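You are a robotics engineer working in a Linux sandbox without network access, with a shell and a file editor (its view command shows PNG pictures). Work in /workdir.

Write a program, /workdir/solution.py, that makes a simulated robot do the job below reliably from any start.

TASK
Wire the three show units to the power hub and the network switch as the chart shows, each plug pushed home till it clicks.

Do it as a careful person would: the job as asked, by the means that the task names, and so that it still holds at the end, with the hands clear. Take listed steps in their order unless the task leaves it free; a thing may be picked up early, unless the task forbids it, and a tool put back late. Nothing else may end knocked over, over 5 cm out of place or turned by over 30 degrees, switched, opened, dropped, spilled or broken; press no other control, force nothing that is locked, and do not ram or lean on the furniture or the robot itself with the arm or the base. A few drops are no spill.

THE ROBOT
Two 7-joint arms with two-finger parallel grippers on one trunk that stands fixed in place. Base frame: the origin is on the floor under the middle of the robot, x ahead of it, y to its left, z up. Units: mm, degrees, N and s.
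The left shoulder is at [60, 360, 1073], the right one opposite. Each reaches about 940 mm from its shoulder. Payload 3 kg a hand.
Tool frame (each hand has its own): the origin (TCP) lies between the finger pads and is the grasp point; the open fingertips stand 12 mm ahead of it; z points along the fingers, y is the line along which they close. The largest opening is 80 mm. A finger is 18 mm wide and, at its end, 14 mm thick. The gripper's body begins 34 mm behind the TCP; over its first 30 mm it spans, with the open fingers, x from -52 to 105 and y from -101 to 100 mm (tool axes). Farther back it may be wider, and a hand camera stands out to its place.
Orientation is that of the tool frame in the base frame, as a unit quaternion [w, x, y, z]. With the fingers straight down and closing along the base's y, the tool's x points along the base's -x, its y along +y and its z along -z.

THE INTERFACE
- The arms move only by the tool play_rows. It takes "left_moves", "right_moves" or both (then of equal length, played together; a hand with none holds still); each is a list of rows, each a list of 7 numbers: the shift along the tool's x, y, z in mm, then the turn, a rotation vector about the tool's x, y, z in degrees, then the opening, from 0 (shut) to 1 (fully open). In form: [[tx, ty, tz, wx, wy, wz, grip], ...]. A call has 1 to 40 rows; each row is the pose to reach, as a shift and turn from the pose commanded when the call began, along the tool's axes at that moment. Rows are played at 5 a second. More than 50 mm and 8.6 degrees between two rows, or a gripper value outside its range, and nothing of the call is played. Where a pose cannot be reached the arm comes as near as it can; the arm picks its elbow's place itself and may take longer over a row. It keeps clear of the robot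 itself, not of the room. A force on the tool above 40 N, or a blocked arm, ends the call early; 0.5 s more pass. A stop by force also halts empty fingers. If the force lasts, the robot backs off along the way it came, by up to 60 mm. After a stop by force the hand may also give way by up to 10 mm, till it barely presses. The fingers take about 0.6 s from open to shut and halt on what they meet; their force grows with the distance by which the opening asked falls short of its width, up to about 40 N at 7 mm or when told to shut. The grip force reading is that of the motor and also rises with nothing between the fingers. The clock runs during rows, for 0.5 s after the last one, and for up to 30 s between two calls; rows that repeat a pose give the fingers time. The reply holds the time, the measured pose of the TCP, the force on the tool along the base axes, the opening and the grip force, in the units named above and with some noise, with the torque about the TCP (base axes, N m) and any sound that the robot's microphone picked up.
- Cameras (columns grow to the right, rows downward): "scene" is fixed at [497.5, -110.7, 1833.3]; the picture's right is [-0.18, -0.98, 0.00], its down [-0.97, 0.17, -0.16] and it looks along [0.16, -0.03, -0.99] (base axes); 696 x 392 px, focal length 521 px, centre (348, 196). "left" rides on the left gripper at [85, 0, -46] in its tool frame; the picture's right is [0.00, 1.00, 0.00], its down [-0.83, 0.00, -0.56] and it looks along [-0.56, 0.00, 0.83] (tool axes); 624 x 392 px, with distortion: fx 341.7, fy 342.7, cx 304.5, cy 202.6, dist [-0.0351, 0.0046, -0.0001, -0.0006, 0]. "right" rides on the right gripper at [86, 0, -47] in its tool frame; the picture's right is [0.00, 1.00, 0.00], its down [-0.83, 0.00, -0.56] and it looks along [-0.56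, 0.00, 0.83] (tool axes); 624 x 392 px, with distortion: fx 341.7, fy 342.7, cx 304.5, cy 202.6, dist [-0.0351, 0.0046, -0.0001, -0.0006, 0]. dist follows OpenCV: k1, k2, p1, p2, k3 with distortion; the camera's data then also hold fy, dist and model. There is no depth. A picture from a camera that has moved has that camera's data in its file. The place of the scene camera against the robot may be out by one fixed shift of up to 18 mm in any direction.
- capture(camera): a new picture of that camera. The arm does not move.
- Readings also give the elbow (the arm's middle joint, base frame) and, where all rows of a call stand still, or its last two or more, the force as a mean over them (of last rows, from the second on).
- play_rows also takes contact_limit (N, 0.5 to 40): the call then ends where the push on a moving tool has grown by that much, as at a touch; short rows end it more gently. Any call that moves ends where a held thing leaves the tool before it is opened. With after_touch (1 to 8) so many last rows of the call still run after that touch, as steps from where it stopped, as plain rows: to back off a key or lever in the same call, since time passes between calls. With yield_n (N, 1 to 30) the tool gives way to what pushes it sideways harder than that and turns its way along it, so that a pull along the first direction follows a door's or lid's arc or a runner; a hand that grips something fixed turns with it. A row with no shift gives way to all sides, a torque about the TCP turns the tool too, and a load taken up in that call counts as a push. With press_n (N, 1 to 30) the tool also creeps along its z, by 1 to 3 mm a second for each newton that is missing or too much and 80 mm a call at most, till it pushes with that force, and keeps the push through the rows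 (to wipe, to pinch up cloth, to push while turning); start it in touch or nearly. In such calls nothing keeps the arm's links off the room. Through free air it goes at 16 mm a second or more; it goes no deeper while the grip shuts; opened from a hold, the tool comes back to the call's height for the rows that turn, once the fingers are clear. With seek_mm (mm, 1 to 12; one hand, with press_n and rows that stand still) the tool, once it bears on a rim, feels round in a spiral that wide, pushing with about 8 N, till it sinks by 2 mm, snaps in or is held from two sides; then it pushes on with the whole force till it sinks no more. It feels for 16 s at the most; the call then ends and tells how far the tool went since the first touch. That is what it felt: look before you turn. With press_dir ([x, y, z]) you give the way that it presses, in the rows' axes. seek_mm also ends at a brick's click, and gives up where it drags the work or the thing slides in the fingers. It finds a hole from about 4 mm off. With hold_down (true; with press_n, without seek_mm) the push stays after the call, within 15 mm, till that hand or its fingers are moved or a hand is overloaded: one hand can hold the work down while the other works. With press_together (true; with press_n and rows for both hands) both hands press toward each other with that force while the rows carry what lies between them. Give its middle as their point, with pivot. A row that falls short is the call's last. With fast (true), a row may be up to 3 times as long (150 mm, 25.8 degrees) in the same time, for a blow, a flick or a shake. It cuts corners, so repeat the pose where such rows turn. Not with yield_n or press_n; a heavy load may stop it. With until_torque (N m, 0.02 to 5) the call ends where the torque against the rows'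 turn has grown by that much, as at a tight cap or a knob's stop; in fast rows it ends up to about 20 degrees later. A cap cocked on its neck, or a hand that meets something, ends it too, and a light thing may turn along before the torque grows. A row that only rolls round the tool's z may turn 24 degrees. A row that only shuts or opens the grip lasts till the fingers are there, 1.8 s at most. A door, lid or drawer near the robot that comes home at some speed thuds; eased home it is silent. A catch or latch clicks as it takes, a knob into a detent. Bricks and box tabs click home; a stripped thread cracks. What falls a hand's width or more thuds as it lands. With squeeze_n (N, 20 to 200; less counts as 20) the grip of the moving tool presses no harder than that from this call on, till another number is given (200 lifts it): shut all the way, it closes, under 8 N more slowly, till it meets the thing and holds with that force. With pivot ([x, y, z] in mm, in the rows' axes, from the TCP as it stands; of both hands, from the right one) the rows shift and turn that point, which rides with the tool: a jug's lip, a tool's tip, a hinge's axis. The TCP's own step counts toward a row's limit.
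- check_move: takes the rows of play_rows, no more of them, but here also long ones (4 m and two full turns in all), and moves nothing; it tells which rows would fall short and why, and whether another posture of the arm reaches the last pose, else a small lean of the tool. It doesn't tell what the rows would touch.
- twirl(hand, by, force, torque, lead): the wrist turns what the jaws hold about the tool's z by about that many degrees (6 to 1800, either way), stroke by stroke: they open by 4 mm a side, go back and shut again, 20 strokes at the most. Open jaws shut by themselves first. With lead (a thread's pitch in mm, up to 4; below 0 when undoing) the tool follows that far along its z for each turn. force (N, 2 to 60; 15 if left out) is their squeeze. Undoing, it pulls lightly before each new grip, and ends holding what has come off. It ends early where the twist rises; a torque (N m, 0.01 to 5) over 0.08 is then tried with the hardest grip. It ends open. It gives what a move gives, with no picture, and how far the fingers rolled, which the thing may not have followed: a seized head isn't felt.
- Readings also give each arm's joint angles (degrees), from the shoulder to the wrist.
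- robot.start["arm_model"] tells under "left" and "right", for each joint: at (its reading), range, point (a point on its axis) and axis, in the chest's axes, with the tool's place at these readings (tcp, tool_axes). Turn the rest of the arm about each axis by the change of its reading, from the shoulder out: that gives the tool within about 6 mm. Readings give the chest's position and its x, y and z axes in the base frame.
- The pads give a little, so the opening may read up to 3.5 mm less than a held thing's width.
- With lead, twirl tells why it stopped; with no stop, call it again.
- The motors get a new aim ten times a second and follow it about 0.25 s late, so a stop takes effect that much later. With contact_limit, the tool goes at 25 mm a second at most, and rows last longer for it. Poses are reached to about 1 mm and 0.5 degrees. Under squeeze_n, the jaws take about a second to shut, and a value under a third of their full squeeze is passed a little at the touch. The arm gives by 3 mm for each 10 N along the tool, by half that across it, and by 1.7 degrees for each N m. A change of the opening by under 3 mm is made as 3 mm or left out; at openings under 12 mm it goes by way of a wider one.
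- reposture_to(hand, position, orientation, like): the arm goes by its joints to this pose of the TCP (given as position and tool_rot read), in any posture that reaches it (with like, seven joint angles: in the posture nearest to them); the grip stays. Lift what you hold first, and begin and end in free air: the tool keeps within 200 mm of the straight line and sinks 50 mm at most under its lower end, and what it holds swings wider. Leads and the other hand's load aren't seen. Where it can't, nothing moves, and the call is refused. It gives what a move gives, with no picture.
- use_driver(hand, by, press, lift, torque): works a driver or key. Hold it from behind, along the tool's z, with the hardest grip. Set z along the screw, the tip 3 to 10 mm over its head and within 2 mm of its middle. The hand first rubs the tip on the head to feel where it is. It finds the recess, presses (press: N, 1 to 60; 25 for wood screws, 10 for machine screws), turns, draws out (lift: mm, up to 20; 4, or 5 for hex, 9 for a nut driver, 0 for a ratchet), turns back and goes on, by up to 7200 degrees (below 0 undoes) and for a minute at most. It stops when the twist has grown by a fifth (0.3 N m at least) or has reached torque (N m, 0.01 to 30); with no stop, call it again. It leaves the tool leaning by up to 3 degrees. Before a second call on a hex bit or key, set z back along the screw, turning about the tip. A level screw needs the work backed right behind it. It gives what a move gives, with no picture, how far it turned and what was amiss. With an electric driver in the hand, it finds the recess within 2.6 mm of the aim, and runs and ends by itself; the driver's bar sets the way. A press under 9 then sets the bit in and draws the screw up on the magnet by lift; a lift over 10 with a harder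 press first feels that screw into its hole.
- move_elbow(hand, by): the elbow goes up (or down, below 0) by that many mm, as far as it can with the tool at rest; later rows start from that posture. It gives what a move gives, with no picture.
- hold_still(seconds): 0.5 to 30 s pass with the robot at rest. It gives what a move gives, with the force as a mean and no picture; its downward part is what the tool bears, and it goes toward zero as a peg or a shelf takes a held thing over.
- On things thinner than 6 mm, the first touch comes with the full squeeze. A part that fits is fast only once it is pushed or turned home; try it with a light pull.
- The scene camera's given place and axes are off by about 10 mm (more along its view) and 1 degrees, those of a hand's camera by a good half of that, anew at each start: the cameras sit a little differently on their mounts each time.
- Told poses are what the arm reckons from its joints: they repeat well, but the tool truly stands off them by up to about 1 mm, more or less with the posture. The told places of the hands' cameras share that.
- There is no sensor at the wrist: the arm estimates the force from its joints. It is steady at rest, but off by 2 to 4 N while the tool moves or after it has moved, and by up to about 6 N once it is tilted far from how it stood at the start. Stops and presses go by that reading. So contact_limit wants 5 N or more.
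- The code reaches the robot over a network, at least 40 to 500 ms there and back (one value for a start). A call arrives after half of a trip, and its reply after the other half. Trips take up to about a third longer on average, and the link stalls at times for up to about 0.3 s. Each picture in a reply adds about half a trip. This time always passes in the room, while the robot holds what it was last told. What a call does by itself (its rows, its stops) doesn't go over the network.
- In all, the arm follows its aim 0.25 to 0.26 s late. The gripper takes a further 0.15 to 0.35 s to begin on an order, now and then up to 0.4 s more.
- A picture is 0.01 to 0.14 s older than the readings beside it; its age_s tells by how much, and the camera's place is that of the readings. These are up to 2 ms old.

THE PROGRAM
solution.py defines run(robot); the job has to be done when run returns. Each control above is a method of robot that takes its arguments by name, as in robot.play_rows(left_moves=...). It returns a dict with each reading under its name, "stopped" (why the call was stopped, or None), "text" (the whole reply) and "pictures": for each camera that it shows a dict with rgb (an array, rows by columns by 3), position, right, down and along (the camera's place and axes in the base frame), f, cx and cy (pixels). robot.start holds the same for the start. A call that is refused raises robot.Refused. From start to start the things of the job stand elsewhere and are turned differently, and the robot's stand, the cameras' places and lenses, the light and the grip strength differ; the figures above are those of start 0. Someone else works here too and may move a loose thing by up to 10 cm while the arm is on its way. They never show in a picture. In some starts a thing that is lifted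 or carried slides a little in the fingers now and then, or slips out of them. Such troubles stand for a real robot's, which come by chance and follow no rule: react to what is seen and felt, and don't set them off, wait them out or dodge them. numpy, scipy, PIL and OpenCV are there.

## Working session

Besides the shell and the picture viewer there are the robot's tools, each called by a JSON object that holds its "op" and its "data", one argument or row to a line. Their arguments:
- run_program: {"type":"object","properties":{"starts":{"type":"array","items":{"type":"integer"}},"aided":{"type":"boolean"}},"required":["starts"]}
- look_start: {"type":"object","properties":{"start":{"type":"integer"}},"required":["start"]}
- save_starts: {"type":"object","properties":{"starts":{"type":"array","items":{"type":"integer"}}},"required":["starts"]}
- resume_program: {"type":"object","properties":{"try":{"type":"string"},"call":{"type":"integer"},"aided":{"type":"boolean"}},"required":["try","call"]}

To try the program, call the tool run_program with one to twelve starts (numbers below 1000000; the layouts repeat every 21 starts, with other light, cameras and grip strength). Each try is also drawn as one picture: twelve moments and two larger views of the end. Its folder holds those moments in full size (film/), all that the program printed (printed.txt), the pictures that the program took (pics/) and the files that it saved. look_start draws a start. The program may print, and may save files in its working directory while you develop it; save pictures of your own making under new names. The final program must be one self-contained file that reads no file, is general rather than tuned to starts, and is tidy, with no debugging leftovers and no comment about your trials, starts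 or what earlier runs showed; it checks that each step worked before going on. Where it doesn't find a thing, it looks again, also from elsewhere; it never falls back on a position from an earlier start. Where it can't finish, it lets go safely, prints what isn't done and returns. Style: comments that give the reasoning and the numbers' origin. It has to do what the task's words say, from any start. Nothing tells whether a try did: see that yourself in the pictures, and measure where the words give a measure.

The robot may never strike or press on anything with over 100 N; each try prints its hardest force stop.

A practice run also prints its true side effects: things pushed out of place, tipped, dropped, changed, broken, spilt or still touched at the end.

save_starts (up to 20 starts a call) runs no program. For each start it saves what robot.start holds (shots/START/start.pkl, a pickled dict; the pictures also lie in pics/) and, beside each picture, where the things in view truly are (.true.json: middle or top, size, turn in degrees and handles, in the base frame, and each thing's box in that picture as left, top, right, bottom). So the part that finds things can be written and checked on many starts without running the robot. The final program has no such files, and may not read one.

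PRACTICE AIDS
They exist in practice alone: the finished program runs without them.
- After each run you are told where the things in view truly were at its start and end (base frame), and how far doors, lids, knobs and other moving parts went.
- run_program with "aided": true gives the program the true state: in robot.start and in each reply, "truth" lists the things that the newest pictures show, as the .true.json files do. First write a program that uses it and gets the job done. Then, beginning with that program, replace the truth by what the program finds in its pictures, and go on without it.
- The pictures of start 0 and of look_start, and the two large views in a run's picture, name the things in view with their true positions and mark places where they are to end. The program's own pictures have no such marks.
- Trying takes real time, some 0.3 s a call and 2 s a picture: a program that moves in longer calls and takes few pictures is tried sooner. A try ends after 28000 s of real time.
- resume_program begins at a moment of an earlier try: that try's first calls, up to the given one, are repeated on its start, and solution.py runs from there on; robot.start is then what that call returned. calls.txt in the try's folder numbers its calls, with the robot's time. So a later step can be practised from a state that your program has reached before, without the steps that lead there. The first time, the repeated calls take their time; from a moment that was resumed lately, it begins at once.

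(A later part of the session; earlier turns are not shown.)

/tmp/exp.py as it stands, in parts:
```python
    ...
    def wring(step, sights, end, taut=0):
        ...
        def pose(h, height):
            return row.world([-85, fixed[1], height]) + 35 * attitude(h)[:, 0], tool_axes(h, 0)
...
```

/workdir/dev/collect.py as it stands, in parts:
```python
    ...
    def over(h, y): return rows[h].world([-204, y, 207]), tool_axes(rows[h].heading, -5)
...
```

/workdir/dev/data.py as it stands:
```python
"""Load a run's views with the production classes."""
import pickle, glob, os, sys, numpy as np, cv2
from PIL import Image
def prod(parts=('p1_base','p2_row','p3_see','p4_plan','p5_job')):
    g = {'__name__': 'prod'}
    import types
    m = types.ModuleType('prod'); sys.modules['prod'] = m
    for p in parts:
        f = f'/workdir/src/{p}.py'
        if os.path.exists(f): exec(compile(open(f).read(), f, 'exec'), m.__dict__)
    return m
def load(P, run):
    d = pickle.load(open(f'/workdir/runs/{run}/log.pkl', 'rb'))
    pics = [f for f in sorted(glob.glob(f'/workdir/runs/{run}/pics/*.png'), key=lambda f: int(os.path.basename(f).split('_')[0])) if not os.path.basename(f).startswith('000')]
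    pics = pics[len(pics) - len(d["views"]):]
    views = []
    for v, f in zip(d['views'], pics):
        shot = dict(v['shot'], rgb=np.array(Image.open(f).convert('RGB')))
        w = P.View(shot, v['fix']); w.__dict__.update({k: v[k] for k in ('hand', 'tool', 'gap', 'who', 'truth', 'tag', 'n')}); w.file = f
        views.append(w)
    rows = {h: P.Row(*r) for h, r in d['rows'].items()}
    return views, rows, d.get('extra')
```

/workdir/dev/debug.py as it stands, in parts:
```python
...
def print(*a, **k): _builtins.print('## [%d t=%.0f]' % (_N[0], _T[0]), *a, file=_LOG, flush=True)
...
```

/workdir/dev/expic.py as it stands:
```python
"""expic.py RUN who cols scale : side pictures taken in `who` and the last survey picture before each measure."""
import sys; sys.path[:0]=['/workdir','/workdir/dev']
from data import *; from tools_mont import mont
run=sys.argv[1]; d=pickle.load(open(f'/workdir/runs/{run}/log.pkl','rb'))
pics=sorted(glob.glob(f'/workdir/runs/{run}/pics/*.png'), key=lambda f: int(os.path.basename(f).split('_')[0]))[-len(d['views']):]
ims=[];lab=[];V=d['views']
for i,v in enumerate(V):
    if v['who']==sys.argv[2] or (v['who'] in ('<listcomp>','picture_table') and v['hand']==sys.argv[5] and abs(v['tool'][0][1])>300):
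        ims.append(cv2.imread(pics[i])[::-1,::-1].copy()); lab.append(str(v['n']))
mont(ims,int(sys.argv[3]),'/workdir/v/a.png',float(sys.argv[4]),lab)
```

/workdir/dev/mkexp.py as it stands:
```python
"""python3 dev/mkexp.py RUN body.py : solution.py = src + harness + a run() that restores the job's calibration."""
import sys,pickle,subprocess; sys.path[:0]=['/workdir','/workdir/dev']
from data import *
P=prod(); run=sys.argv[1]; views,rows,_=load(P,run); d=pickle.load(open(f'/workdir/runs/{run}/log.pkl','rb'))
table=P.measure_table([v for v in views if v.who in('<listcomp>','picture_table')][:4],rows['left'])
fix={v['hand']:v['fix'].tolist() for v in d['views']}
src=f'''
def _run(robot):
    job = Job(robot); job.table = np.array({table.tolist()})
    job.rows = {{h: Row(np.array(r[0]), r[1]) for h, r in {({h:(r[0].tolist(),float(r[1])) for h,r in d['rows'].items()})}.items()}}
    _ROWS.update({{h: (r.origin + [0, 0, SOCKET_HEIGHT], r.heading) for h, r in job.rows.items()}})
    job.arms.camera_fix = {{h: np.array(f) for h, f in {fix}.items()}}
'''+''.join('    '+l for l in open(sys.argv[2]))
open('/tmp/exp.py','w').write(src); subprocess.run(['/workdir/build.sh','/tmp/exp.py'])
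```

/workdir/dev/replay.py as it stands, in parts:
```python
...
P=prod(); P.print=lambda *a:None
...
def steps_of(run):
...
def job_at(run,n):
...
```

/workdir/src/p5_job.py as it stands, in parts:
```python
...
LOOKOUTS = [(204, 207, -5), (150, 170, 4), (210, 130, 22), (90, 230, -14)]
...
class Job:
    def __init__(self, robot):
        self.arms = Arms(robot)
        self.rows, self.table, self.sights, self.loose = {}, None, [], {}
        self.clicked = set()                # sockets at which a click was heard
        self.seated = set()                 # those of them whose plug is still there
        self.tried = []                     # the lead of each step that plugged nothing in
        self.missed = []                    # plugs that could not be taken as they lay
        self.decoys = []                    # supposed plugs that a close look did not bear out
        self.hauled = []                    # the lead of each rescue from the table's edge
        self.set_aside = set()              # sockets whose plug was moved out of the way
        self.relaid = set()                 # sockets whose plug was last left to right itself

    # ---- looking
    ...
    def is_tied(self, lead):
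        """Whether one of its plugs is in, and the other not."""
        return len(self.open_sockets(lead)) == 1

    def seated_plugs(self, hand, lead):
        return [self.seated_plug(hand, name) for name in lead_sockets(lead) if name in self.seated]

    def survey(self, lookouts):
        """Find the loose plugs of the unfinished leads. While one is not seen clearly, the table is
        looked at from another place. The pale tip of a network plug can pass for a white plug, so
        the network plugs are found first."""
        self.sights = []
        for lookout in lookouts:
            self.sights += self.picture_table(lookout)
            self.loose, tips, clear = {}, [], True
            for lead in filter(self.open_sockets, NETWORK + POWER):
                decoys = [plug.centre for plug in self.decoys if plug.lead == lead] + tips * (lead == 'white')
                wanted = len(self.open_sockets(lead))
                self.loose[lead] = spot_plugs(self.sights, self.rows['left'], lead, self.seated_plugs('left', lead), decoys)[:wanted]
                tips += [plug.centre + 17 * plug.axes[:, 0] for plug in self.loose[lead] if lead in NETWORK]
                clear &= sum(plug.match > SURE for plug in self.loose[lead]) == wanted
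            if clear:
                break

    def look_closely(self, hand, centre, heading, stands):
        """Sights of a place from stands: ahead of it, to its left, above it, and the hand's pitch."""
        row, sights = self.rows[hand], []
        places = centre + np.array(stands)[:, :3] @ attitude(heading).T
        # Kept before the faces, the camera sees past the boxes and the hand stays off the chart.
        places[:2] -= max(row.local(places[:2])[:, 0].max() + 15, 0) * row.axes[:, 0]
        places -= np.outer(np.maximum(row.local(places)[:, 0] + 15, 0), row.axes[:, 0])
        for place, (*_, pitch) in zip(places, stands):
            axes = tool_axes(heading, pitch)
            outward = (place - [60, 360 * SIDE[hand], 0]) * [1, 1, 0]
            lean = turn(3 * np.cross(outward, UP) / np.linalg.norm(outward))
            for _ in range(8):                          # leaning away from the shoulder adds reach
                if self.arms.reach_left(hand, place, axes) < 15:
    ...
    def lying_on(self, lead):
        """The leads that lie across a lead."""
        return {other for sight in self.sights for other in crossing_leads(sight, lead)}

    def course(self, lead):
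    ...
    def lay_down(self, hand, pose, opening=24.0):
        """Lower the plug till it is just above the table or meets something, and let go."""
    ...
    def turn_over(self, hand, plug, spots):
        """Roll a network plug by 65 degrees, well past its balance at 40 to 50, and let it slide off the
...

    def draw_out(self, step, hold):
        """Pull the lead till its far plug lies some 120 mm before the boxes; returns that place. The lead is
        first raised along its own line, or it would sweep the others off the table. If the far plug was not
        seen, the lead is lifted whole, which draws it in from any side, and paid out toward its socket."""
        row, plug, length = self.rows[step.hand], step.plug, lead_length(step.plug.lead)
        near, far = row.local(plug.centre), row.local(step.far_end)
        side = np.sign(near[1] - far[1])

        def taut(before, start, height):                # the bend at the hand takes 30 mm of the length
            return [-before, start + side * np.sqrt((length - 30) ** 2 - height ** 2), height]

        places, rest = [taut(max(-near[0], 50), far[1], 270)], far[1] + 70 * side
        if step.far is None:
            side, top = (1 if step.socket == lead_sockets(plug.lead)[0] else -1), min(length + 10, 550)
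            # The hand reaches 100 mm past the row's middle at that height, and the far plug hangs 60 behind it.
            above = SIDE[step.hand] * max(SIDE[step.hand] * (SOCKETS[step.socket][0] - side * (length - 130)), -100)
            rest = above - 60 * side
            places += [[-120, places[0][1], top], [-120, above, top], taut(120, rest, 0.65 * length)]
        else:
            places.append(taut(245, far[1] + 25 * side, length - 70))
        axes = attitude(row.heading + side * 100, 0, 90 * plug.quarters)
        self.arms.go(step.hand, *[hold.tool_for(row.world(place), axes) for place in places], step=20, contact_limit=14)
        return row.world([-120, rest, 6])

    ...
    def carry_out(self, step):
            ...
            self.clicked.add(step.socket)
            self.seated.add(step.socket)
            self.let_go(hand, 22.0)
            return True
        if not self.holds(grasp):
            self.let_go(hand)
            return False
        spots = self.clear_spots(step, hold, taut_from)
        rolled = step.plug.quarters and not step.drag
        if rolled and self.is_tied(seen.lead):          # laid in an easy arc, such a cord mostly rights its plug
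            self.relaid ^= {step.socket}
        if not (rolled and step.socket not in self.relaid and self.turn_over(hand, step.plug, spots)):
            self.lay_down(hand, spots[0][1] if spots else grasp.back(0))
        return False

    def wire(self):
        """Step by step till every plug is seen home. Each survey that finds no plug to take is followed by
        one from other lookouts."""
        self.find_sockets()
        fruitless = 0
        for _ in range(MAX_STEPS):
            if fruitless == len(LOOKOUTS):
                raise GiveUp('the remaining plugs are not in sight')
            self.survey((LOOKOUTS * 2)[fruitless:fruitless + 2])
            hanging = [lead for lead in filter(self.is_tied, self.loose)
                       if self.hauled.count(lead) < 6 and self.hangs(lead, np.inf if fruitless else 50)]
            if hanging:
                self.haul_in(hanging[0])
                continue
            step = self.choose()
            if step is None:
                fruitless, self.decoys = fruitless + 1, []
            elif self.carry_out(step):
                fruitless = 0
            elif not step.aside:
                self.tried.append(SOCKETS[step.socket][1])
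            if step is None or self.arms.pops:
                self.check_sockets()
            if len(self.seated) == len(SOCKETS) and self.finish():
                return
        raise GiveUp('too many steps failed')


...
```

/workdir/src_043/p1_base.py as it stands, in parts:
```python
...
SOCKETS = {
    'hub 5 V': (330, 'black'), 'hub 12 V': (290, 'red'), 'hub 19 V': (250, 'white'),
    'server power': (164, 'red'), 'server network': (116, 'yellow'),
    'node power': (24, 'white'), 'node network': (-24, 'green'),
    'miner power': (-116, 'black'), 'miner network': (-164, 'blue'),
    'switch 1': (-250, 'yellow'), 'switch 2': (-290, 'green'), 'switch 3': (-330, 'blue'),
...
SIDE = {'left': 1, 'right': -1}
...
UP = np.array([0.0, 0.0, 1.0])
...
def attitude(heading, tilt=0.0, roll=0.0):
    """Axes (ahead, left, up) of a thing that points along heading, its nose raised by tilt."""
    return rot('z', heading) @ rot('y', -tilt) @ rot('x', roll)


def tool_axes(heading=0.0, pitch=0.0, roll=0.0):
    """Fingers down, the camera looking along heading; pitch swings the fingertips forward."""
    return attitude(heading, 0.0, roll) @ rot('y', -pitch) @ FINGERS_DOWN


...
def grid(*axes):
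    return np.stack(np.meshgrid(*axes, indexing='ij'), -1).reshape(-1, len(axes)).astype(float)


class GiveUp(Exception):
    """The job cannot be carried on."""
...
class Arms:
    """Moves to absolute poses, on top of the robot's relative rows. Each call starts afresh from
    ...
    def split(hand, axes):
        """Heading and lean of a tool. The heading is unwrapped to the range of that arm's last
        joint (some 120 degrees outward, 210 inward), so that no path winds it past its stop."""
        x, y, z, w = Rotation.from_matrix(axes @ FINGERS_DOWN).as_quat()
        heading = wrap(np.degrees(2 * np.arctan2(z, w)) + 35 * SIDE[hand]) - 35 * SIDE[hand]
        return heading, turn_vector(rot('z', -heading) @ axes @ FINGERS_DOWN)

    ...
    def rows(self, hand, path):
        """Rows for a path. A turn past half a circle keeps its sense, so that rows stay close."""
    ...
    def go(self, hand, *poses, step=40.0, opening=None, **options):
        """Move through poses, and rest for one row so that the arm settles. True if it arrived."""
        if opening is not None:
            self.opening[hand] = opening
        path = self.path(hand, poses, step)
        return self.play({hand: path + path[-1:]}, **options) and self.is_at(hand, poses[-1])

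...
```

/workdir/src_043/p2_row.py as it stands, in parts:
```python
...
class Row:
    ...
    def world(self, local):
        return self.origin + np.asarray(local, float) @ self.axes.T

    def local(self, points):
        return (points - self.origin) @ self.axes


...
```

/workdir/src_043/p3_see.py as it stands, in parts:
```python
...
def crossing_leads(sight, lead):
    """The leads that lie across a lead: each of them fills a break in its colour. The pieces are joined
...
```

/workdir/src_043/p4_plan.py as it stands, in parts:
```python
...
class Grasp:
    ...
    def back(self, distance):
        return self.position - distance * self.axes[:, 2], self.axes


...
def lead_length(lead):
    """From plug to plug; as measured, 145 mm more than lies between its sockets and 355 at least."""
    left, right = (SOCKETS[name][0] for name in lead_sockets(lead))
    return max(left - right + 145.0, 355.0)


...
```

View /workdir/v/a.png

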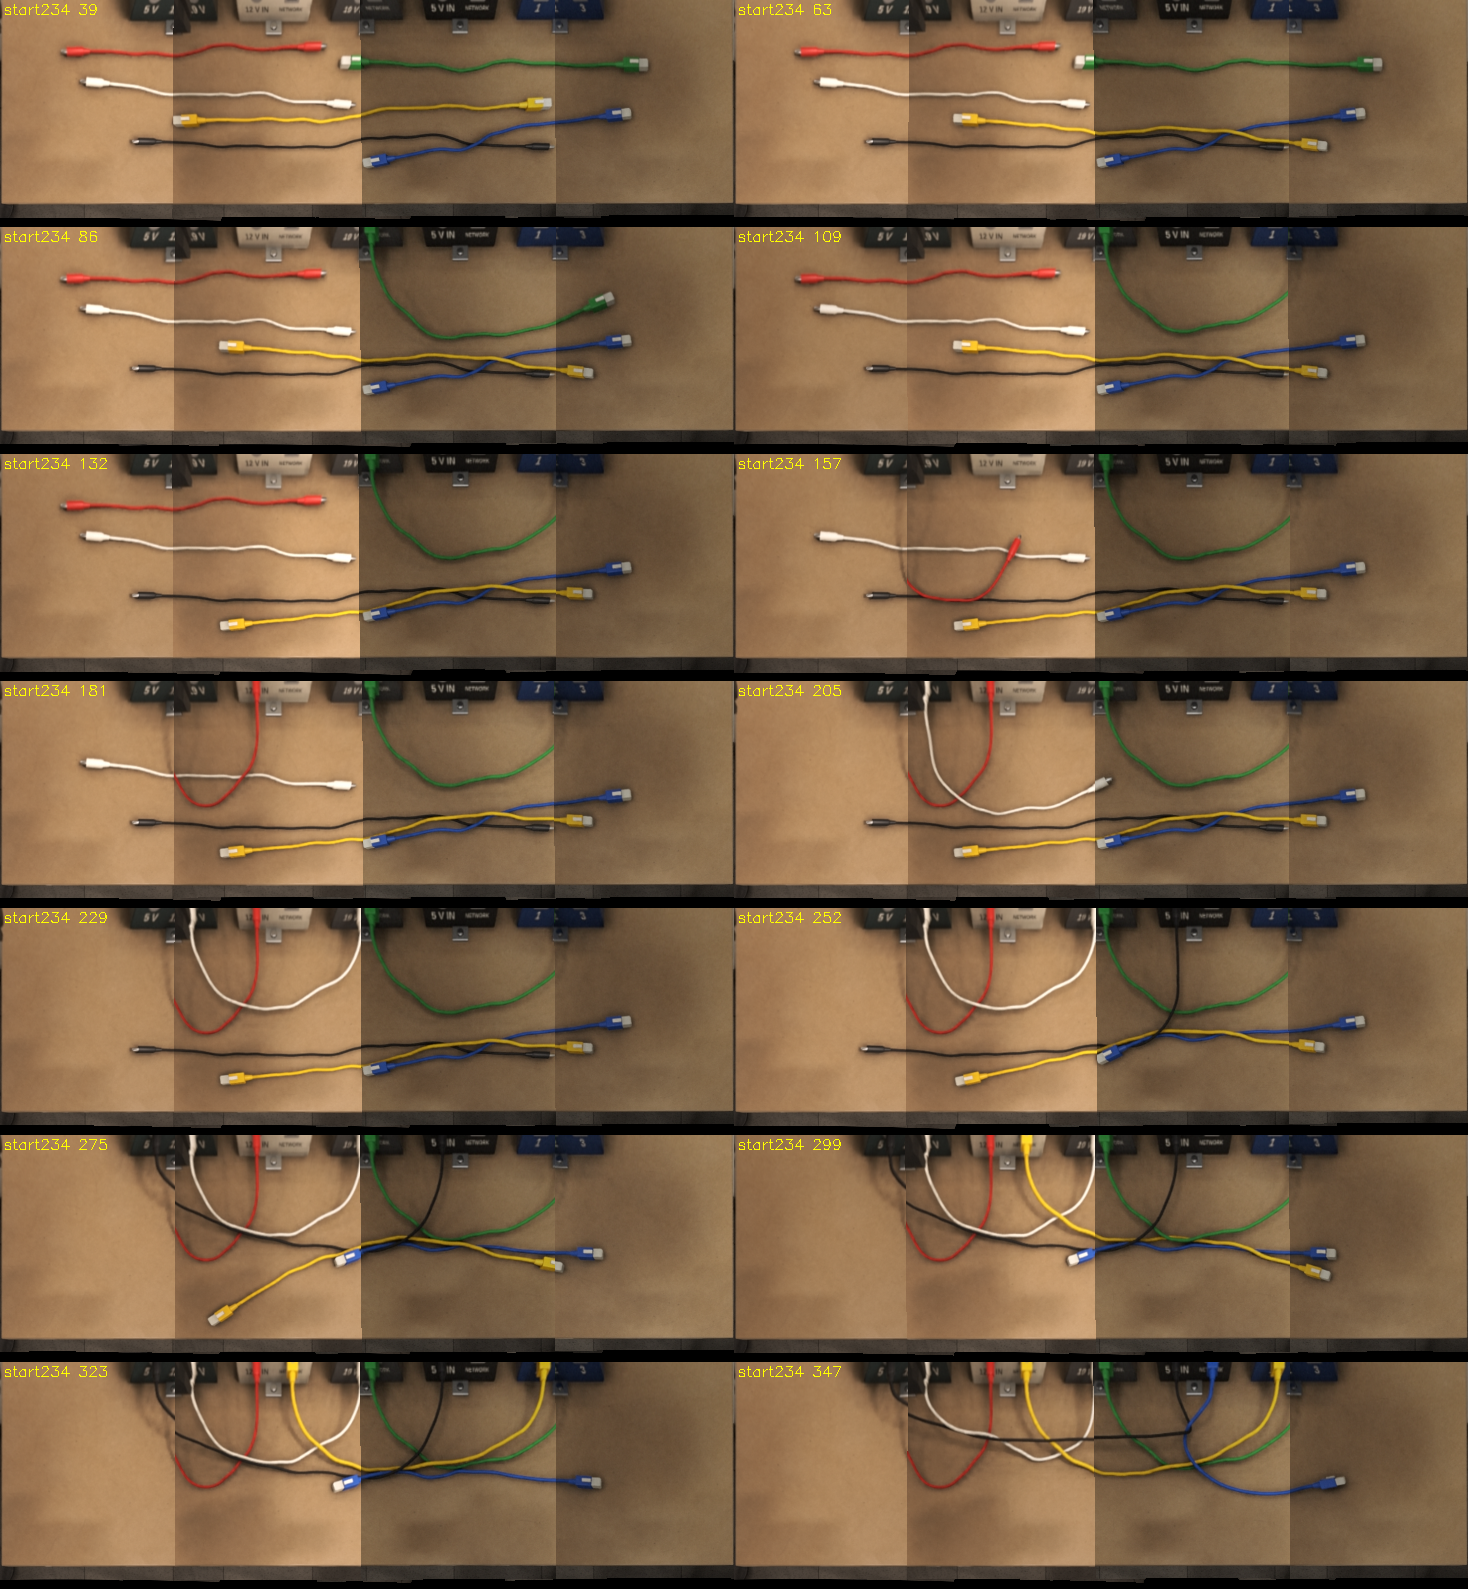

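```bash
cd /workdir/dev && cat > t40.py <<'E'
from replay import *
def reach(job,lead,cells):
    row=job.rows['left']
    ends=[p.centre for p in job.loose.get(lead,[])]+[p.centre for p in job.seated_plugs('left',lead)]
    if len(ends)<2: return np.ones(len(cells),bool)
    return sum(np.linalg.norm((cells-row.local(e))[:,:2],axis=1) for e in ends)<P.lead_length(lead)+15
cells=P.grid(np.arange(-300,101,10),np.arange(-600,601,10),[0])
for run in sys.argv[1:]:
    out=[]
    for s in steps_of(run)[:11]:
        job,_=job_at(run,s['n']); t=[]
        for lead in job.loose:
            for o in job.lying_on(lead)&set(job.loose):
                t.append(f"{o}/{lead}"+('' if (reach(job,lead,cells)&reach(job,o,cells)).any() else '(X)'))
        out.append(f"{s['n']}{s['lead'][:3]}:"+','.join(t))
    print(run,' '.join(out),flush=True)
E
(python3 t40.py 043_start23{1,2,3,4,5,6} > /tmp/o1 &  python3 t40.py 043_start2{37,38,40,41,49,51} > /tmp/o2; wait); cat /tmp/o1 /tmp/o2
```

```text
Shell command timed out.
Tool interaction exceeded 880.0 seconds.
```

```bash

```

```text
(no output)
```

```bash
cat /tmp/o1 /tmp/o2; pgrep -af t40; nproc; uptime
```

```text
043_start231 43red:white/yellow,yellow/green,red/white,blue/black 73red:white/yellow,yellow/green,red/white,blue/black,red/black 97yel:white/yellow,yellow/green,blue/black 120whi:white/yellow,yellow/green,blue/black,yellow/black,white/black 142whi:white/yellow,yellow/green,blue/black,yellow/black,white/black 165whi:white/yellow,yellow/green,blue/black,yellow/black,white/black 189whi:white/yellow,yellow/green,blue/black,yellow/black,white/black 218whi:yellow/green,blue/black,yellow/black 241whi:yellow/green,blue/black,yellow/black 264yel:yellow/green,blue/black,yellow/black 287gre:yellow/blue,blue/black,yellow/black
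043_start232 43red:yellow/green,green/blue,red/white,blue/black,yellow/black 67red:yellow/green,green/blue,red/white,blue/black,yellow/black,red/black 91whi:yellow/green,green/blue,blue/black,yellow/black 115whi:yellow/green,green/blue,blue/black,yellow/black 139gre:yellow/green,green/blue,blue/black,yellow/black 162yel:yellow/green,green/blue,blue/black,yellow/black 185yel:yellow/green,green/blue,blue/black 208yel:yellow/green,green/blue,blue/black 231yel:yellow/green,green/blue,blue/black,yellow/black 255gre:green/blue,blue/black 278gre:green/blue,blue/black
043_start233 43blu:blue/green,yellow/black 68blu:blue/green 92gre:yellow/black 116gre:yellow/black 140gre:yellow/black 164yel:yellow/black 187red:yellow/black 212red:red/white,yellow/black 241red:red/white,yellow/black 265whi:yellow/black 289whi:yellow/black
043_start237 43gre:green/yellow,blue/black 68gre:green/blue,green/black 91blu:blue/black 114blu:blue/yellow 138yel: 160red:yellow/white 185red:red/white,yellow/white 209yel:yellow/white 232yel:yellow/white 256yel:yellow/white 279yel:
043_start238 43blu:black/green(X) 67blu: 91gre: 116gre:green/yellow,black/green 144gre:green/yellow 167gre:green/yellow 190gre:green/yellow 212gre:green/yellow 235gre:green/yellow 257gre:green/yellow 280gre:green/yellow
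2
 02:04:12 up 15:37,  0 users,  load average: 4.32, 4.28, 2.70
```

```bash
cd /workdir && python3 - <<'E'
p='src/p5_job.py'; s=open(p).read()
def rep(a,b):
    global s
    assert s.count(a)==1,a
    s=s.replace(a,b)
rep("""        self.relaid = set()                 # sockets whose plug was last left to right itself
""","""        self.rolled = []                    # the lead of each step that met its second plug rolled over
        self.crossings = set()              # upper and lower lead, as seen since either was last handled
""")
rep("""            if clear:
                break

    def look_closely""","""            if clear:
                break
        pairs = {(upper, lower) for lower in self.loose for sight in self.sights for upper in crossing_leads(sight, lower)}
        self.crossings |= set(filter(self.may_meet, pairs))

    def may_meet(self, leads):
        \"\"\"Whether leads are long enough to meet between their ends; shade can pass for a black cord.\"\"\"
        places = self.rows['left'].world(grid(np.arange(-300, 101, 10), np.arange(-600, 601, 10), [5]))
        for lead in leads:
            ends = [plug.centre for plug in self.loose.get(lead, []) + self.seated_plugs('left', lead)]
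            if len(ends) == 2:
                places = places[np.linalg.norm(places[:, None] - ends, axis=-1).sum(1) < lead_length(lead) + 15]
        return len(places) > 0

    def look_closely""")
rep("""        \"\"\"The leads that lie across a lead.\"\"\"
        return {other for sight in self.sights for other in crossing_leads(sight, lead)}
""","""        return {upper for upper, lower in self.crossings if lower == lead}
""")
rep("""    def draw_out(self, step, hold):""","""    def wring(self, step, hold):
        \"\"\"Twist a lead whose far plug is in, and whose cord has taken a set that rolls the held plug back
        each time. It is lifted upright, and the hand swung to its farther stop and back, which leaves some
        70 degrees. The cord is kept slack, or it would draw the far plug out.\"\"\"
        arms, hand, row = self.arms, step.hand, self.rows[step.hand]
        start = Arms.split(hand, arms.pose(hand)[1])[0]
        end = max(110 * SIDE[hand], -205 * SIDE[hand], key=lambda stop: abs(stop - start))
        height = lead_length(step.plug.lead) - 70 - abs(hold.centre[0])

        def upright(heading, height):
            return row.world([-85, row.local(step.far)[1], height]) + 35 * attitude(heading)[:, 0], tool_axes(heading)

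        if not arms.go(hand, upright(start, height - 70), step=20, contact_limit=14):
            return
        if not arms.go(hand, upright(start, height), step=3, contact_limit=5):      # another lead holds it down
            height = row.local(arms.pose(hand)[0])[2] - 40
        swing = [upright(heading, height) for heading in np.linspace(start, end, 8)]
        arms.go(hand, *swing, step=20, contact_limit=10)
        arms.go(hand, swing[0], step=20, contact_limit=10)

    def draw_out(self, step, hold):""")
rep("""        rolled = step.plug.quarters and not step.drag
        if rolled and self.is_tied(seen.lead):          # laid in an easy arc, such a cord mostly rights its plug
            self.relaid ^= {step.socket}
        if not (rolled and step.socket not in self.relaid and self.turn_over(hand, step.plug, spots)):
            self.lay_down(hand, spots[0][1] if spots else grasp.back(0))
        return False
""","""        rolled = step.plug.quarters and not step.drag
        if rolled and self.is_tied(seen.lead):          # laid in an easy arc, such a cord mostly rights its plug
            self.rolled.append(seen.lead)
            rolled = self.rolled.count(seen.lead) == 2
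            if self.rolled.count(seen.lead) > 2:
                self.wring(step, hold)
        if not (rolled and self.turn_over(hand, step.plug, spots)):
            self.lay_down(hand, spots[0][1] if spots else grasp.back(0))
        return False
""")
rep("""                self.tried.append(SOCKETS[step.socket][1])
""","""                self.tried.append(SOCKETS[step.socket][1])
            self.crossings = {pair for pair in self.crossings if not step or SOCKETS[step.socket][1] not in pair}
""")
open(p,'w').write(s)
E
cat > /tmp/b.py <<'E'
global MAX_STEPS
MAX_STEPS = 8
job.find_sockets = lambda: None
job.clicked = {'miner network', 'switch 3', 'switch 2'}; job.seated = set(job.clicked); job.rolled = ['green'] * 2
nf = job.lateness; job.lateness = lambda step, steps: nf(step, steps) - 500 * (step.plug.lead == 'green')
ch = job.choose
def choose():
    if 'node network' in job.seated and 'switch 2' in job.seated: raise GiveUp('green done')
    job.set_aside = set(SOCKETS); return ch()
job.choose = choose
try: job.wire()
except GiveUp as e: print('Stopped', e)
E
python3 dev/mkexp.py 043_start238 /tmp/b.py
```

```text
(no output)
```

{"op": "resume_program", "data": {
  "try": "043_start238",
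  "call": 138
}}

```text
start 238: the program ran to its end; ended at 955 s after 234 calls; force stops 0; side effects: wr green lead a is still touched; picture: runs/047_start238/film.png
truly, at the start (base frame, mm): red power lead middle [758.0, 311.0, 743.0]; red power plug middle [760.0, 489.0, 745.0], turned 0.0 degrees; red power plug middle [757.0, 133.0, 745.0], turned 180.0 degrees; blue network lead middle [681.0, -180.0, 743.0]; blue network plug middle [682.0, -359.0, 746.0], turned -180.0 degrees; blue network plug middle [681.0, 0.0, 746.0], turned 0.0 degrees; white power lead middle [676.0, 281.0, 743.0]; white power plug middle [690.0, 96.0, 745.0], turned -176.0 degrees; white power plug middle [662.0, 466.0, 745.0], turned 4.0 degrees; yellow network lead middle [658.0, -3.0, 743.0]; yellow network plug middle [653.0, 254.0, 746.0], turned 5.0 degrees; yellow network plug middle [647.0, -260.0, 746.0], turned 177.0 degrees; black power lead middle [625.0, 153.0, 742.0]; black power plug middle [623.0, 449.0, 745.0], turned 1.0 degrees; black power plug middle [628.0, -143.0, 745.0], turned -179.0 degrees; green network lead middle [790.0, -253.0, 745.0]
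truly, at the end (base frame, mm): red power lead middle [758.0, 311.0, 743.0]; red power plug middle [760.0, 489.0, 745.0], turned 0.0 degrees; red power plug middle [757.0, 133.0, 745.0], turned 180.0 degrees; blue network lead middle [702.0, -194.0, 759.0]; blue network plug middle [789.0, -280.0, 775.0], turned -90.0 degrees; white power lead middle [676.0, 281.0, 743.0]; white power plug middle [662.0, 466.0, 745.0], turned 4.0 degrees; yellow network lead middle [659.0, -3.0, 743.0]; yellow network plug middle [653.0, 254.0, 746.0], turned 5.0 degrees; yellow network plug middle [647.0, -260.0, 746.0], turned 177.0 degrees; black power lead middle [625.0, 153.0, 742.0]; black power plug middle [623.0, 449.0, 745.0], turned 1.0 degrees; green network lead middle [628.0, -285.0, 797.0]; green network plug middle [596.0, -422.0, 841.0], turned 22.0 degrees; green network plug middle [789.0, -240.0, 775.0], turned -90.0 degrees
```

```bash
cd /workdir; timeout 100 python3 dev/steps.py 047_start238 | cut -c1-200; grep "wring\|heard" runs/047_start238/log.txt | cut -c1-170; tail -12 runs/047_start238/log.txt | cut -c1-170; timeout 100 python3 dev/expic.py 047_start238 wring 3 0.85 right
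```

```text
== 047_start238
   6 R green[595 -427 745] h-77 m0.33 -> node network | z747.6 t3.6 r89 m0.80 | p14 r0 w11.5 q4.9 move c10.0 gap12.1 lay_down
  36 R green[576 -428 745] h-47 m0.65 -> node network | z747.7 t-1.5 r161 m0.85 | p9 r-4 w14.0 q4.5 move c10.3 gap13.3 lay_down thud
  65 R green[530 -422 745] h-63 m0.66 -> node network | z748.5 t-1.0 r-159 m0.85 | p9 r8 w14.0 q3.7 move c10.3 gap13.3 lay_down thud
  94 R green[573 -437 745] h-40 m0.65 -> node network | z748.7 t-1.7 r-157 m0.83 | p8 r8 w14.0 q4.1 move c10.4 gap13.3 lay_down
 123 R green[564 -421 745] h-47 m0.66 -> node network | z748.2 t-1.2 r-156 m0.84 | p9 r8 w14.0 q3.5 move c10.6 gap13.3 lay_down thud
 152 R green[578 -405 745] h-41 m0.66 -> node network | z748.5 t-0.8 r-151 m0.86 | p3 r11 w14.0 q3.6 move c11.3 gap13.3 lay_down thud
 181 R green[587 -391 745] h-39 m0.66 -> node network | z748.3 t-0.8 r-150 m0.85 | p3 r11 w14.0 q3.4 move c11.5 gap13.3 lay_down
 211 R green[596 -446 745] h-44 m0.65 -> node network | z747.9 t-0.4 r-150 m0.86 | p-0 r11 w14.0 q3.4 move c11.7 gap13.3 lay_down
[234 t=956] Stopped too many steps failed
[234 t=956] END real 749 cpu 31
20 wring right {'contact_limit': 14} t 291.5 [721.9, -274.1, 1008.7] F [-0.5, 0.3, 0.1] gap 12.1  Jr57,43,-65,40,63
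21 wring right {'contact_limit': 5} t 297.0 [721.6, -274.1, 1078.9] F [-1.3, -0.1, -1.2] gap 12.1  Jr57,40,-68,37,65
22 wring right {'contact_limit': 10} t 303.0 [726.9, -209.7, 1079.4] F [-0.6, 0.2, -0.2] gap 12.1  Jr44,30,-41,20,-65
23 wring right {'contact_limit': 10} t 308.5 [681.8, -253.9, 1079.4] F [-0.6, 0.0, -1.2] gap 12.1  Jr33,16,-26,7,-199
24 wring right {'contact_limit': 10} t 314.3 [705.2, -266.3, 1078.7] F [-0.4, 0.2, -1.0] gap 12.1  Jr49,25,-48,20,-42
25 wring right {'contact_limit': 10} t 318.6 [721.3, -274.1, 1078.6] F [-0.3, -0.1, -0.8] gap 12.1  Jr57,38,-67,36,66
49 wring right {'contact_limit': 14} t 379.4 [737.8, -265.0, 1009.2] F [-0.4, 0.8, -0.3] gap 13.3  Jr50,40,-55,34,35
50 wring right {'contact_limit': 5} t 385.0 [738.7, -265.1, 1079.3] F [-0.8, -0.6, -1.0] gap 13.3  Jr50,37,-58,32,38
51 wring right {'contact_limit': 10} t 390.7 [707.0, -207.0, 1079.3] F [0.6, -0.6, -0.9] gap 13.3  Jr41,24,-33,14,-98
52 wring right {'contact_limit': 10} t 394.9 [681.9, -254.2, 1079.0] F [-0.9, -0.3, -0.8] gap 13.3  Jr30,15,-22,6,-200
53 wring right {'contact_limit': 10} t 400.6 [719.6, -261.9, 1078.6] F [-2.2, 0.0, -0.5] gap 13.3  Jr44,27,-45,20,-41
54 wring right {'contact_limit': 10} t 403.9 [738.3, -265.1, 1078.8] F [-1.7, -1.2, -1.0] gap 13.3  Jr50,37,-58,31,37
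60 picture_table left+right  t 429.1 [596.0, 190.4, 946.4] F [0.1, -0.9, -0.5] gap 80.0 ['heard: thud'] Jl8,14,10,-1,18 Jr56,18,-59,19,-15
78 wring right {'contact_limit': 14} t 465.5 [731.6, -270.0, 1007.7] F [-1.7, -0.3, -0.5] gap 13.3  Jr52,40,-58,36,49
79 wring right {'contact_limit': 5} t 471.0 [731.2, -270.4, 1079.1] F [-0.7, 0.3, -0.4] gap 13.3  Jr52,37,-61,32,51
80 wring right {'contact_limit': 10} t 477.0 [710.3, -206.5, 1079.1] F [-1.1, -0.2, -0.5] gap 13.3  Jr42,24,-34,14,-92
81 wring right {'contact_limit': 10} t 481.1 [682.0, -254.5, 1079.7] F [-1.5, 0.4, -1.9] gap 13.3  Jr30,15,-23,6,-199
82 wring right {'contact_limit': 10} t 486.9 [712.7, -264.1, 1079.0] F [-2.3, 0.4, -0.8] gap 13.3  Jr46,26,-46,19,-39
83 wring right {'contact_limit': 10} t 490.6 [731.0, -270.9, 1079.1] F [-1.5, -1.3, -0.4] gap 13.3  Jr52,36,-60,31,52
89 picture_table left+right  t 516.0 [596.9, 190.4, 946.8] F [0.6, -0.5, -0.5] gap 80.0 ['heard: thud'] Jl8,14,9,-1,18 Jr53,17,-56,17,-14
107 wring right {'contact_limit': 14} t 551.8 [742.0, -261.6, 1008.3] F [-0.7, -0.9, 0.3] gap 13.3  Jr48,39,-52,33,29
108 wring right {'contact_limit': 5} t 557.3 [741.4, -261.9, 1079.7] F [-2.4, -0.9, -0.2] gap 13.3  Jr48,37,-55,30,31
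109 wring right {'contact_limit': 10} t 563.1 [705.2, -206.6, 1079.8] F [-0.1, 0.4, -1.0] gap 13.3  Jr40,23,-32,13,-100
110 wring right {'contact_limit': 10} t 567.2 [682.8, -253.7, 1079.9] F [-1.4, 0.8, 0.5] gap 13.3  Jr29,15,-22,6,-199
111 wring right {'contact_limit': 10} t 573.2 [722.0, -259.3, 1078.6] F [-0.2, 0.3, -1.4] gap 13.3  Jr44,28,-44,20,-42
112 wring right {'contact_limit': 10} t 576.3 [742.1, -261.7, 1080.1] F [-0.2, 0.7, -1.4] gap 13.3  Jr47,36,-54,29,31
136 wring right {'contact_limit': 14} t 637.8 [737.1, -263.8, 1010.3] F [-2.7, 0.4, 0.2] gap 13.3  Jr50,39,-55,34,34
137 wring right {'contact_limit': 5} t 643.3 [739.4, -265.1, 1079.3] F [-1.2, 0.0, -1.5] gap 13.3  Jr49,37,-57,31,36
138 wring right {'contact_limit': 10} t 649.1 [705.6, -206.2, 1079.8] F [-0.1, 0.6, -0.6] gap 13.3  Jr40,23,-32,13,-98
139 wring right {'contact_limit': 10} t 653.2 [683.0, -255.0, 1079.5] F [-1.5, 0.9, -1.7] gap 13.3  Jr29,15,-22,6,-199
140 wring right {'contact_limit': 10} t 659.0 [720.7, -261.0, 1079.5] F [-1.8, 0.1, -1.1] gap 13.3  Jr44,27,-44,20,-42
141 wring right {'contact_limit': 10} t 662.3 [738.7, -264.4, 1079.9] F [-1.5, -0.3, -0.8] gap 13.3  Jr49,37,-57,31,36
147 picture_table left+right  t 687.5 [595.9, 190.4, 945.6] F [0.7, -2.0, 0.2] gap 80.0 ['heard: thud'] Jl9,14,9,-0,18 Jr55,17,-58,18,-14
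165 wring right {'contact_limit': 14} t 722.8 [740.8, -261.2, 1007.8] F [-1.3, -0.2, -0.2] gap 13.3  Jr49,40,-54,33,29
166 wring right {'contact_limit': 5} t 728.4 [742.2, -262.1, 1079.9] F [-1.0, 0.4, -0.6] gap 13.3  Jr48,37,-56,31,31
167 wring right {'contact_limit': 10} t 734.1 [704.5, -207.3, 1079.4] F [-1.9, 0.8, -1.1] gap 13.3  Jr41,23,-34,14,-101
168 wring right {'contact_limit': 10} t 738.3 [682.7, -253.9, 1078.7] F [-1.6, -0.2, 0.1] gap 13.3  Jr31,15,-24,7,-200
169 wring right {'contact_limit': 10} t 744.0 [722.3, -259.6, 1079.4] F [-0.9, 0.6, 0.1] gap 13.3  Jr45,28,-45,20,-42
170 wring right {'contact_limit': 10} t 747.2 [741.6, -261.9, 1078.7] F [-1.5, 0.1, -0.5] gap 13.3  Jr48,37,-55,30,31
176 picture_table left+right  t 776.6 [596.1, 475.2, 945.9] F [-0.3, -1.4, 0.2] gap 80.0 ['heard: thud'] Jl-9,12,-3,-1,-11 Jr70,28,-48,26,9
195 wring right {'contact_limit': 14} t 814.0 [742.8, -261.2, 1007.4] F [-1.9, 0.2, -0.8] gap 13.3  Jr49,41,-54,35,27
196 wring right {'contact_limit': 5} t 819.5 [741.4, -261.1, 1078.8] F [-1.7, -0.4, -0.8] gap 13.3  Jr50,38,-58,32,29
197 wring right {'contact_limit': 10} t 825.3 [703.8, -207.0, 1078.8] F [-0.7, -0.2, 0.0] gap 13.3  Jr42,23,-34,14,-102
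198 wring right {'contact_limit': 10} t 829.5 [683.2, -254.2, 1078.8] F [-1.4, 0.6, -1.3] gap 13.3  Jr30,15,-23,6,-200
199 wring right {'contact_limit': 10} t 835.4 [723.2, -259.4, 1078.6] F [-0.8, 1.0, -0.5] gap 13.3  Jr45,29,-46,21,-43
200 wring right {'contact_limit': 10} t 838.5 [742.3, -260.7, 1078.9] F [-1.1, -0.3, -1.1] gap 13.3  Jr49,38,-57,32,28
224 wring right {'contact_limit': 14} t 904.9 [739.8, -262.5, 1007.2] F [-2.3, -0.2, -1.2] gap 13.3  Jr50,41,-56,35,30
225 wring right {'contact_limit': 5} t 910.5 [740.0, -263.4, 1078.0] F [-1.8, 0.2, -0.7] gap 13.3  Jr50,38,-59,33,32
226 wring right {'contact_limit': 10} t 916.3 [705.8, -206.3, 1078.2] F [-1.3, 0.2, -0.5] gap 13.3  Jr42,24,-34,14,-100
227 wring right {'contact_limit': 10} t 920.5 [682.0, -254.8, 1077.8] F [-1.9, 0.7, 0.1] gap 13.3  Jr32,16,-26,8,-200
228 wring right {'contact_limit': 10} t 926.3 [722.4, -260.2, 1078.0] F [-1.0, 0.5, 0.4] gap 13.3  Jr46,29,-48,22,-41
229 wring right {'contact_limit': 10} t 929.5 [740.8, -263.2, 1078.3] F [-1.3, -0.6, -1.2] gap 13.3  Jr50,39,-59,33,32
225 wring right {'contact_limit': 5} t 910.5 [740.0, -263.4, 1078.0] F [-1.8, 0.2, -0.7] gap 13.3  Jr50,38,-59,33,32
226 wring right {'contact_limit': 10} t 916.3 [705.8, -206.3, 1078.2] F [-1.3, 0.2, -0.5] gap 13.3  Jr42,24,-34,14,-100
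227 wring right {'contact_limit': 10} t 920.5 [682.0, -254.8, 1077.8] F [-1.9, 0.7, 0.1] gap 13.3  Jr32,16,-26,8,-200
228 wring right {'contact_limit': 10} t 926.3 [722.4, -260.2, 1078.0] F [-1.0, 0.5, 0.4] gap 13.3  Jr46,29,-48,22,-41
229 wring right {'contact_limit': 10} t 929.5 [740.8, -263.2, 1078.3] F [-1.3, -0.6, -1.2] gap 13.3  Jr50,39,-59,33,32
230 lay_down right {'contact_limit': 14} t 943.9 [596.5, -417.8, 810.5] F [-1.5, -0.2, -0.2] gap 13.3  Jr52,46,-57,59,56
231 lay_down right  t 945.2 [596.1, -417.3, 777.6] F [-2.2, 0.3, -0.7] gap 13.3  Jr49,48,-52,63,53
232 lay_down right {'contact_limit': 7} t 947.6 [597.2, -417.9, 758.3] F [-0.9, 0.5, -0.7] gap 13.3  Jr48,51,-51,65,52
233 let_go right  t 953.5 [597.1, -418.0, 758.4] F [-1.1, 0.5, -0.5] gap 24.2  Jr48,51,-51,65,52
234 withdraw right  t 955.5 [596.3, -418.7, 851.0] F [-1.7, -0.6, -0.2] gap 24.2  Jr57,42,-63,54,58
## [234 t=956] Stopped too many steps failed
## [234 t=956] END real 749 cpu 31
```

View /workdir/v/a.png

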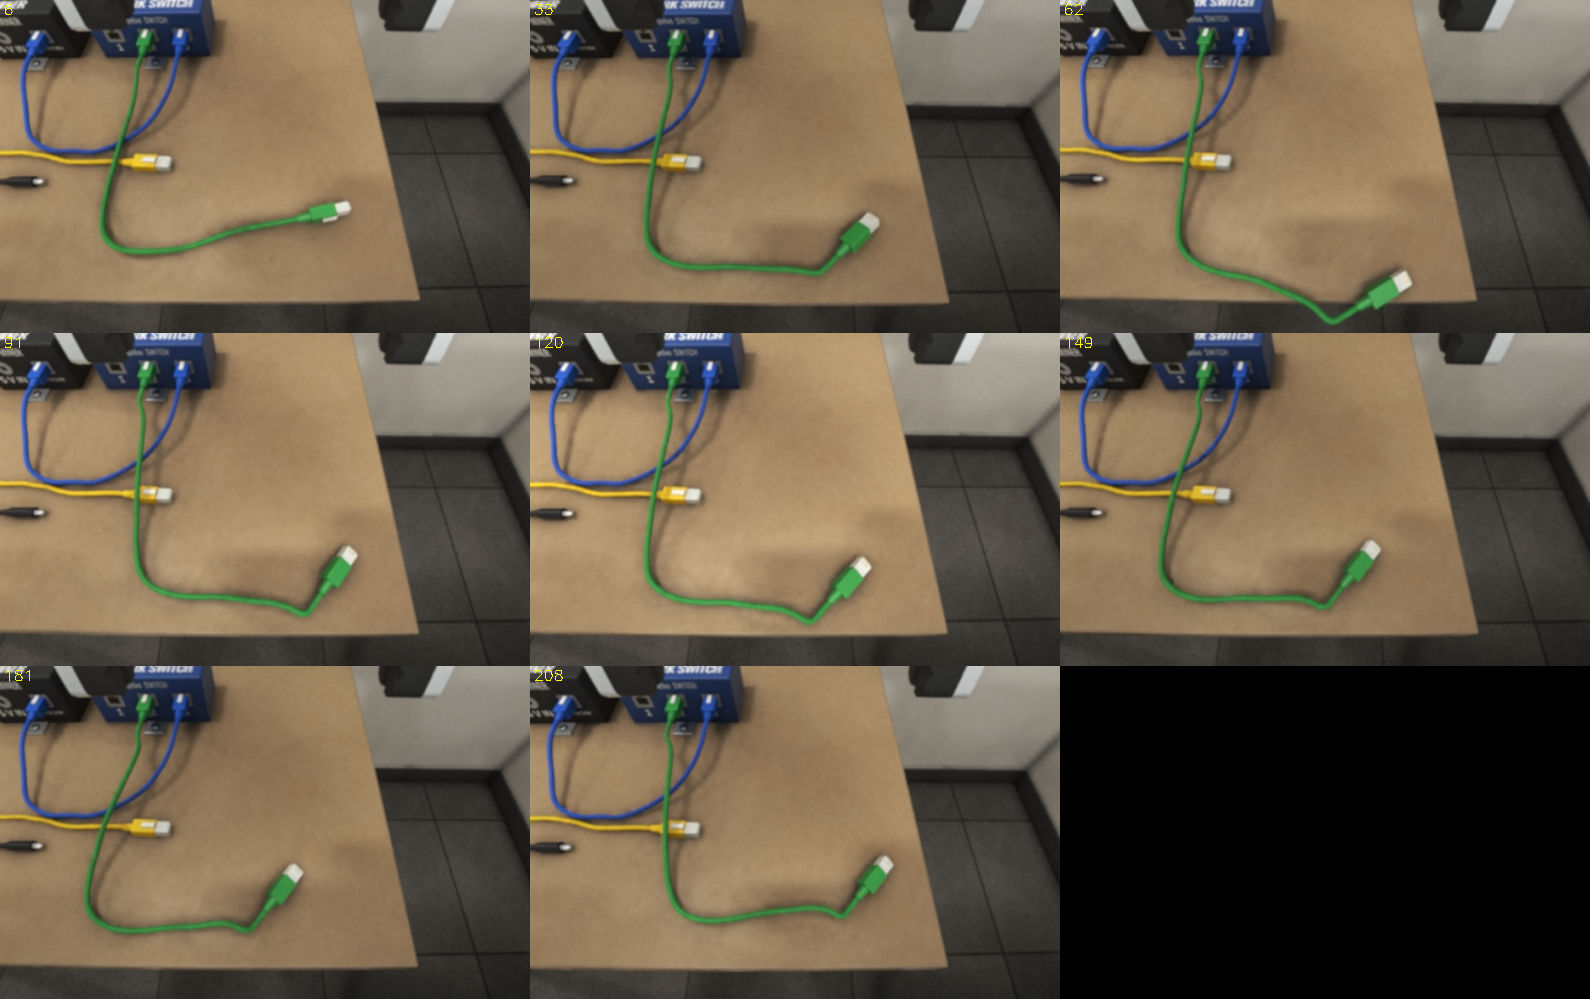

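```bash
cd /workdir && python3 - <<'E'
p='src/p5_job.py'; s=open(p).read()
a=s.index("    def wring(self"); b=s.index("    def draw_out(self")
s=s[:a]+'''    def crook(self, step, hold):
        """Bend the cord just behind a plug that lies on its side, by letting it hang back under the lowered
        nose. The cord keeps some of that bend, which wants to lie flat and so holds the plug once it has been
        turned over. The cord is kept slack, or it would draw the far plug out."""
        arms, hand, row = self.arms, step.hand, self.rows[step.hand]
        heading, height = step.plug.heading, lead_length(step.plug.lead) - 80 - abs(hold.centre[0])
        top = row.world([-85, row.local(step.far)[1], height]) + 35 * attitude(heading)[:, 0]
        if arms.go(hand, (top - 70 * UP, tool_axes(heading, -55)), step=20, contact_limit=14):
            arms.go(hand, (top, tool_axes(heading, -55)), step=3, contact_limit=5)

'''+s[b:]
def rep(a,b):
    global s
    assert s.count(a)==1,a
    s=s.replace(a,b)
rep("""            rolled = self.rolled.count(seen.lead) == 2
            if self.rolled.count(seen.lead) > 2:
                self.wring(step, hold)
""","""            rolled = self.rolled.count(seen.lead) > 1
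            if self.rolled.count(seen.lead) > 2:
                self.crook(step, hold)
""")
open(p,'w').write(s)
E
sed -i 's/MAX_STEPS = 8/MAX_STEPS = 5/' /tmp/b.py
cat >> /tmp/b.py <<'E'
job.survey(LOOKOUTS[:1])
E
sed -i 's/^try: job.wire()/cr = job.crook\ndef crook(step, hold):\n    cr(step, hold); job.arms.travel({"left": (np.array([560., 400., 1000.]), tool_axes(-80, 55))}) if 0 else None; job.arms.look("left")\njob.crook = crook\njob.park = lambda h: job.arms.travel({h: (np.array([560., 400. * SIDE[h], 1000.]), tool_axes(-80 * SIDE[h], 55))})\ntry: job.wire()/' /tmp/b.py; cat /tmp/b.py
python3 dev/mkexp.py 043_start238 /tmp/b.py
```

```text
global MAX_STEPS
MAX_STEPS = 5
job.find_sockets = lambda: None
job.clicked = {'miner network', 'switch 3', 'switch 2'}; job.seated = set(job.clicked); job.rolled = ['green'] * 2
nf = job.lateness; job.lateness = lambda step, steps: nf(step, steps) - 500 * (step.plug.lead == 'green')
ch = job.choose
def choose():
    if 'node network' in job.seated and 'switch 2' in job.seated: raise GiveUp('green done')
    job.set_aside = set(SOCKETS); return ch()
job.choose = choose
cr = job.crook
def crook(step, hold):
    cr(step, hold); job.arms.travel({"left": (np.array([560., 400., 1000.]), tool_axes(-80, 55))}) if 0 else None; job.arms.look("left")
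job.crook = crook
job.park = lambda h: job.arms.travel({h: (np.array([560., 400. * SIDE[h], 1000.]), tool_axes(-80 * SIDE[h], 55))})
try: job.wire()
except GiveUp as e: print('Stopped', e)
job.survey(LOOKOUTS[:1])
```

{"op": "resume_program", "data": {
  "try": "043_start238",
  "call": 138
}}

```text
start 238: the program ran to its end; ended at 541 s after 139 calls; force stops 0; side effects: none; picture: runs/048_start238/film.png
truly, at the start (base frame, mm): red power lead middle [758.0, 311.0, 743.0]; red power plug middle [760.0, 489.0, 745.0], turned 0.0 degrees; red power plug middle [757.0, 133.0, 745.0], turned 180.0 degrees; blue network lead middle [681.0, -180.0, 743.0]; blue network plug middle [682.0, -359.0, 746.0], turned -180.0 degrees; blue network plug middle [681.0, 0.0, 746.0], turned 0.0 degrees; white power lead middle [676.0, 281.0, 743.0]; white power plug middle [690.0, 96.0, 745.0], turned -176.0 degrees; white power plug middle [662.0, 466.0, 745.0], turned 4.0 degrees; yellow network lead middle [658.0, -3.0, 743.0]; yellow network plug middle [653.0, 254.0, 746.0], turned 5.0 degrees; yellow network plug middle [647.0, -260.0, 746.0], turned 177.0 degrees; black power lead middle [625.0, 153.0, 742.0]; black power plug middle [623.0, 449.0, 745.0], turned 1.0 degrees; black power plug middle [628.0, -143.0, 745.0], turned -179.0 degrees; green network lead middle [790.0, -253.0, 745.0]
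truly, at the end (base frame, mm): red power lead middle [758.0, 311.0, 743.0]; red power plug middle [760.0, 489.0, 745.0], turned 0.0 degrees; red power plug middle [757.0, 133.0, 745.0], turned 180.0 degrees; blue network lead middle [701.0, -194.0, 760.0]; blue network plug middle [790.0, -280.0, 775.0], turned -90.0 degrees; blue network plug middle [789.0, -114.0, 775.0], turned -90.0 degrees; white power lead middle [676.0, 281.0, 743.0]; white power plug middle [690.0, 96.0, 745.0], turned -176.0 degrees; white power plug middle [662.0, 466.0, 745.0], turned 4.0 degrees; yellow network lead middle [659.0, -3.0, 743.0]; yellow network plug middle [653.0, 254.0, 746.0], turned 5.0 degrees; yellow network plug middle [647.0, -260.0, 746.0], turned 177.0 degrees; black power lead middle [625.0, 153.0, 742.0]; black power plug middle [623.0, 449.0, 745.0], turned 1.0 degrees; black power plug middle [628.0, -143.0, 745.0], turned -179.0 degrees; green network lead middle [662.0, -126.0, 761.0]
```

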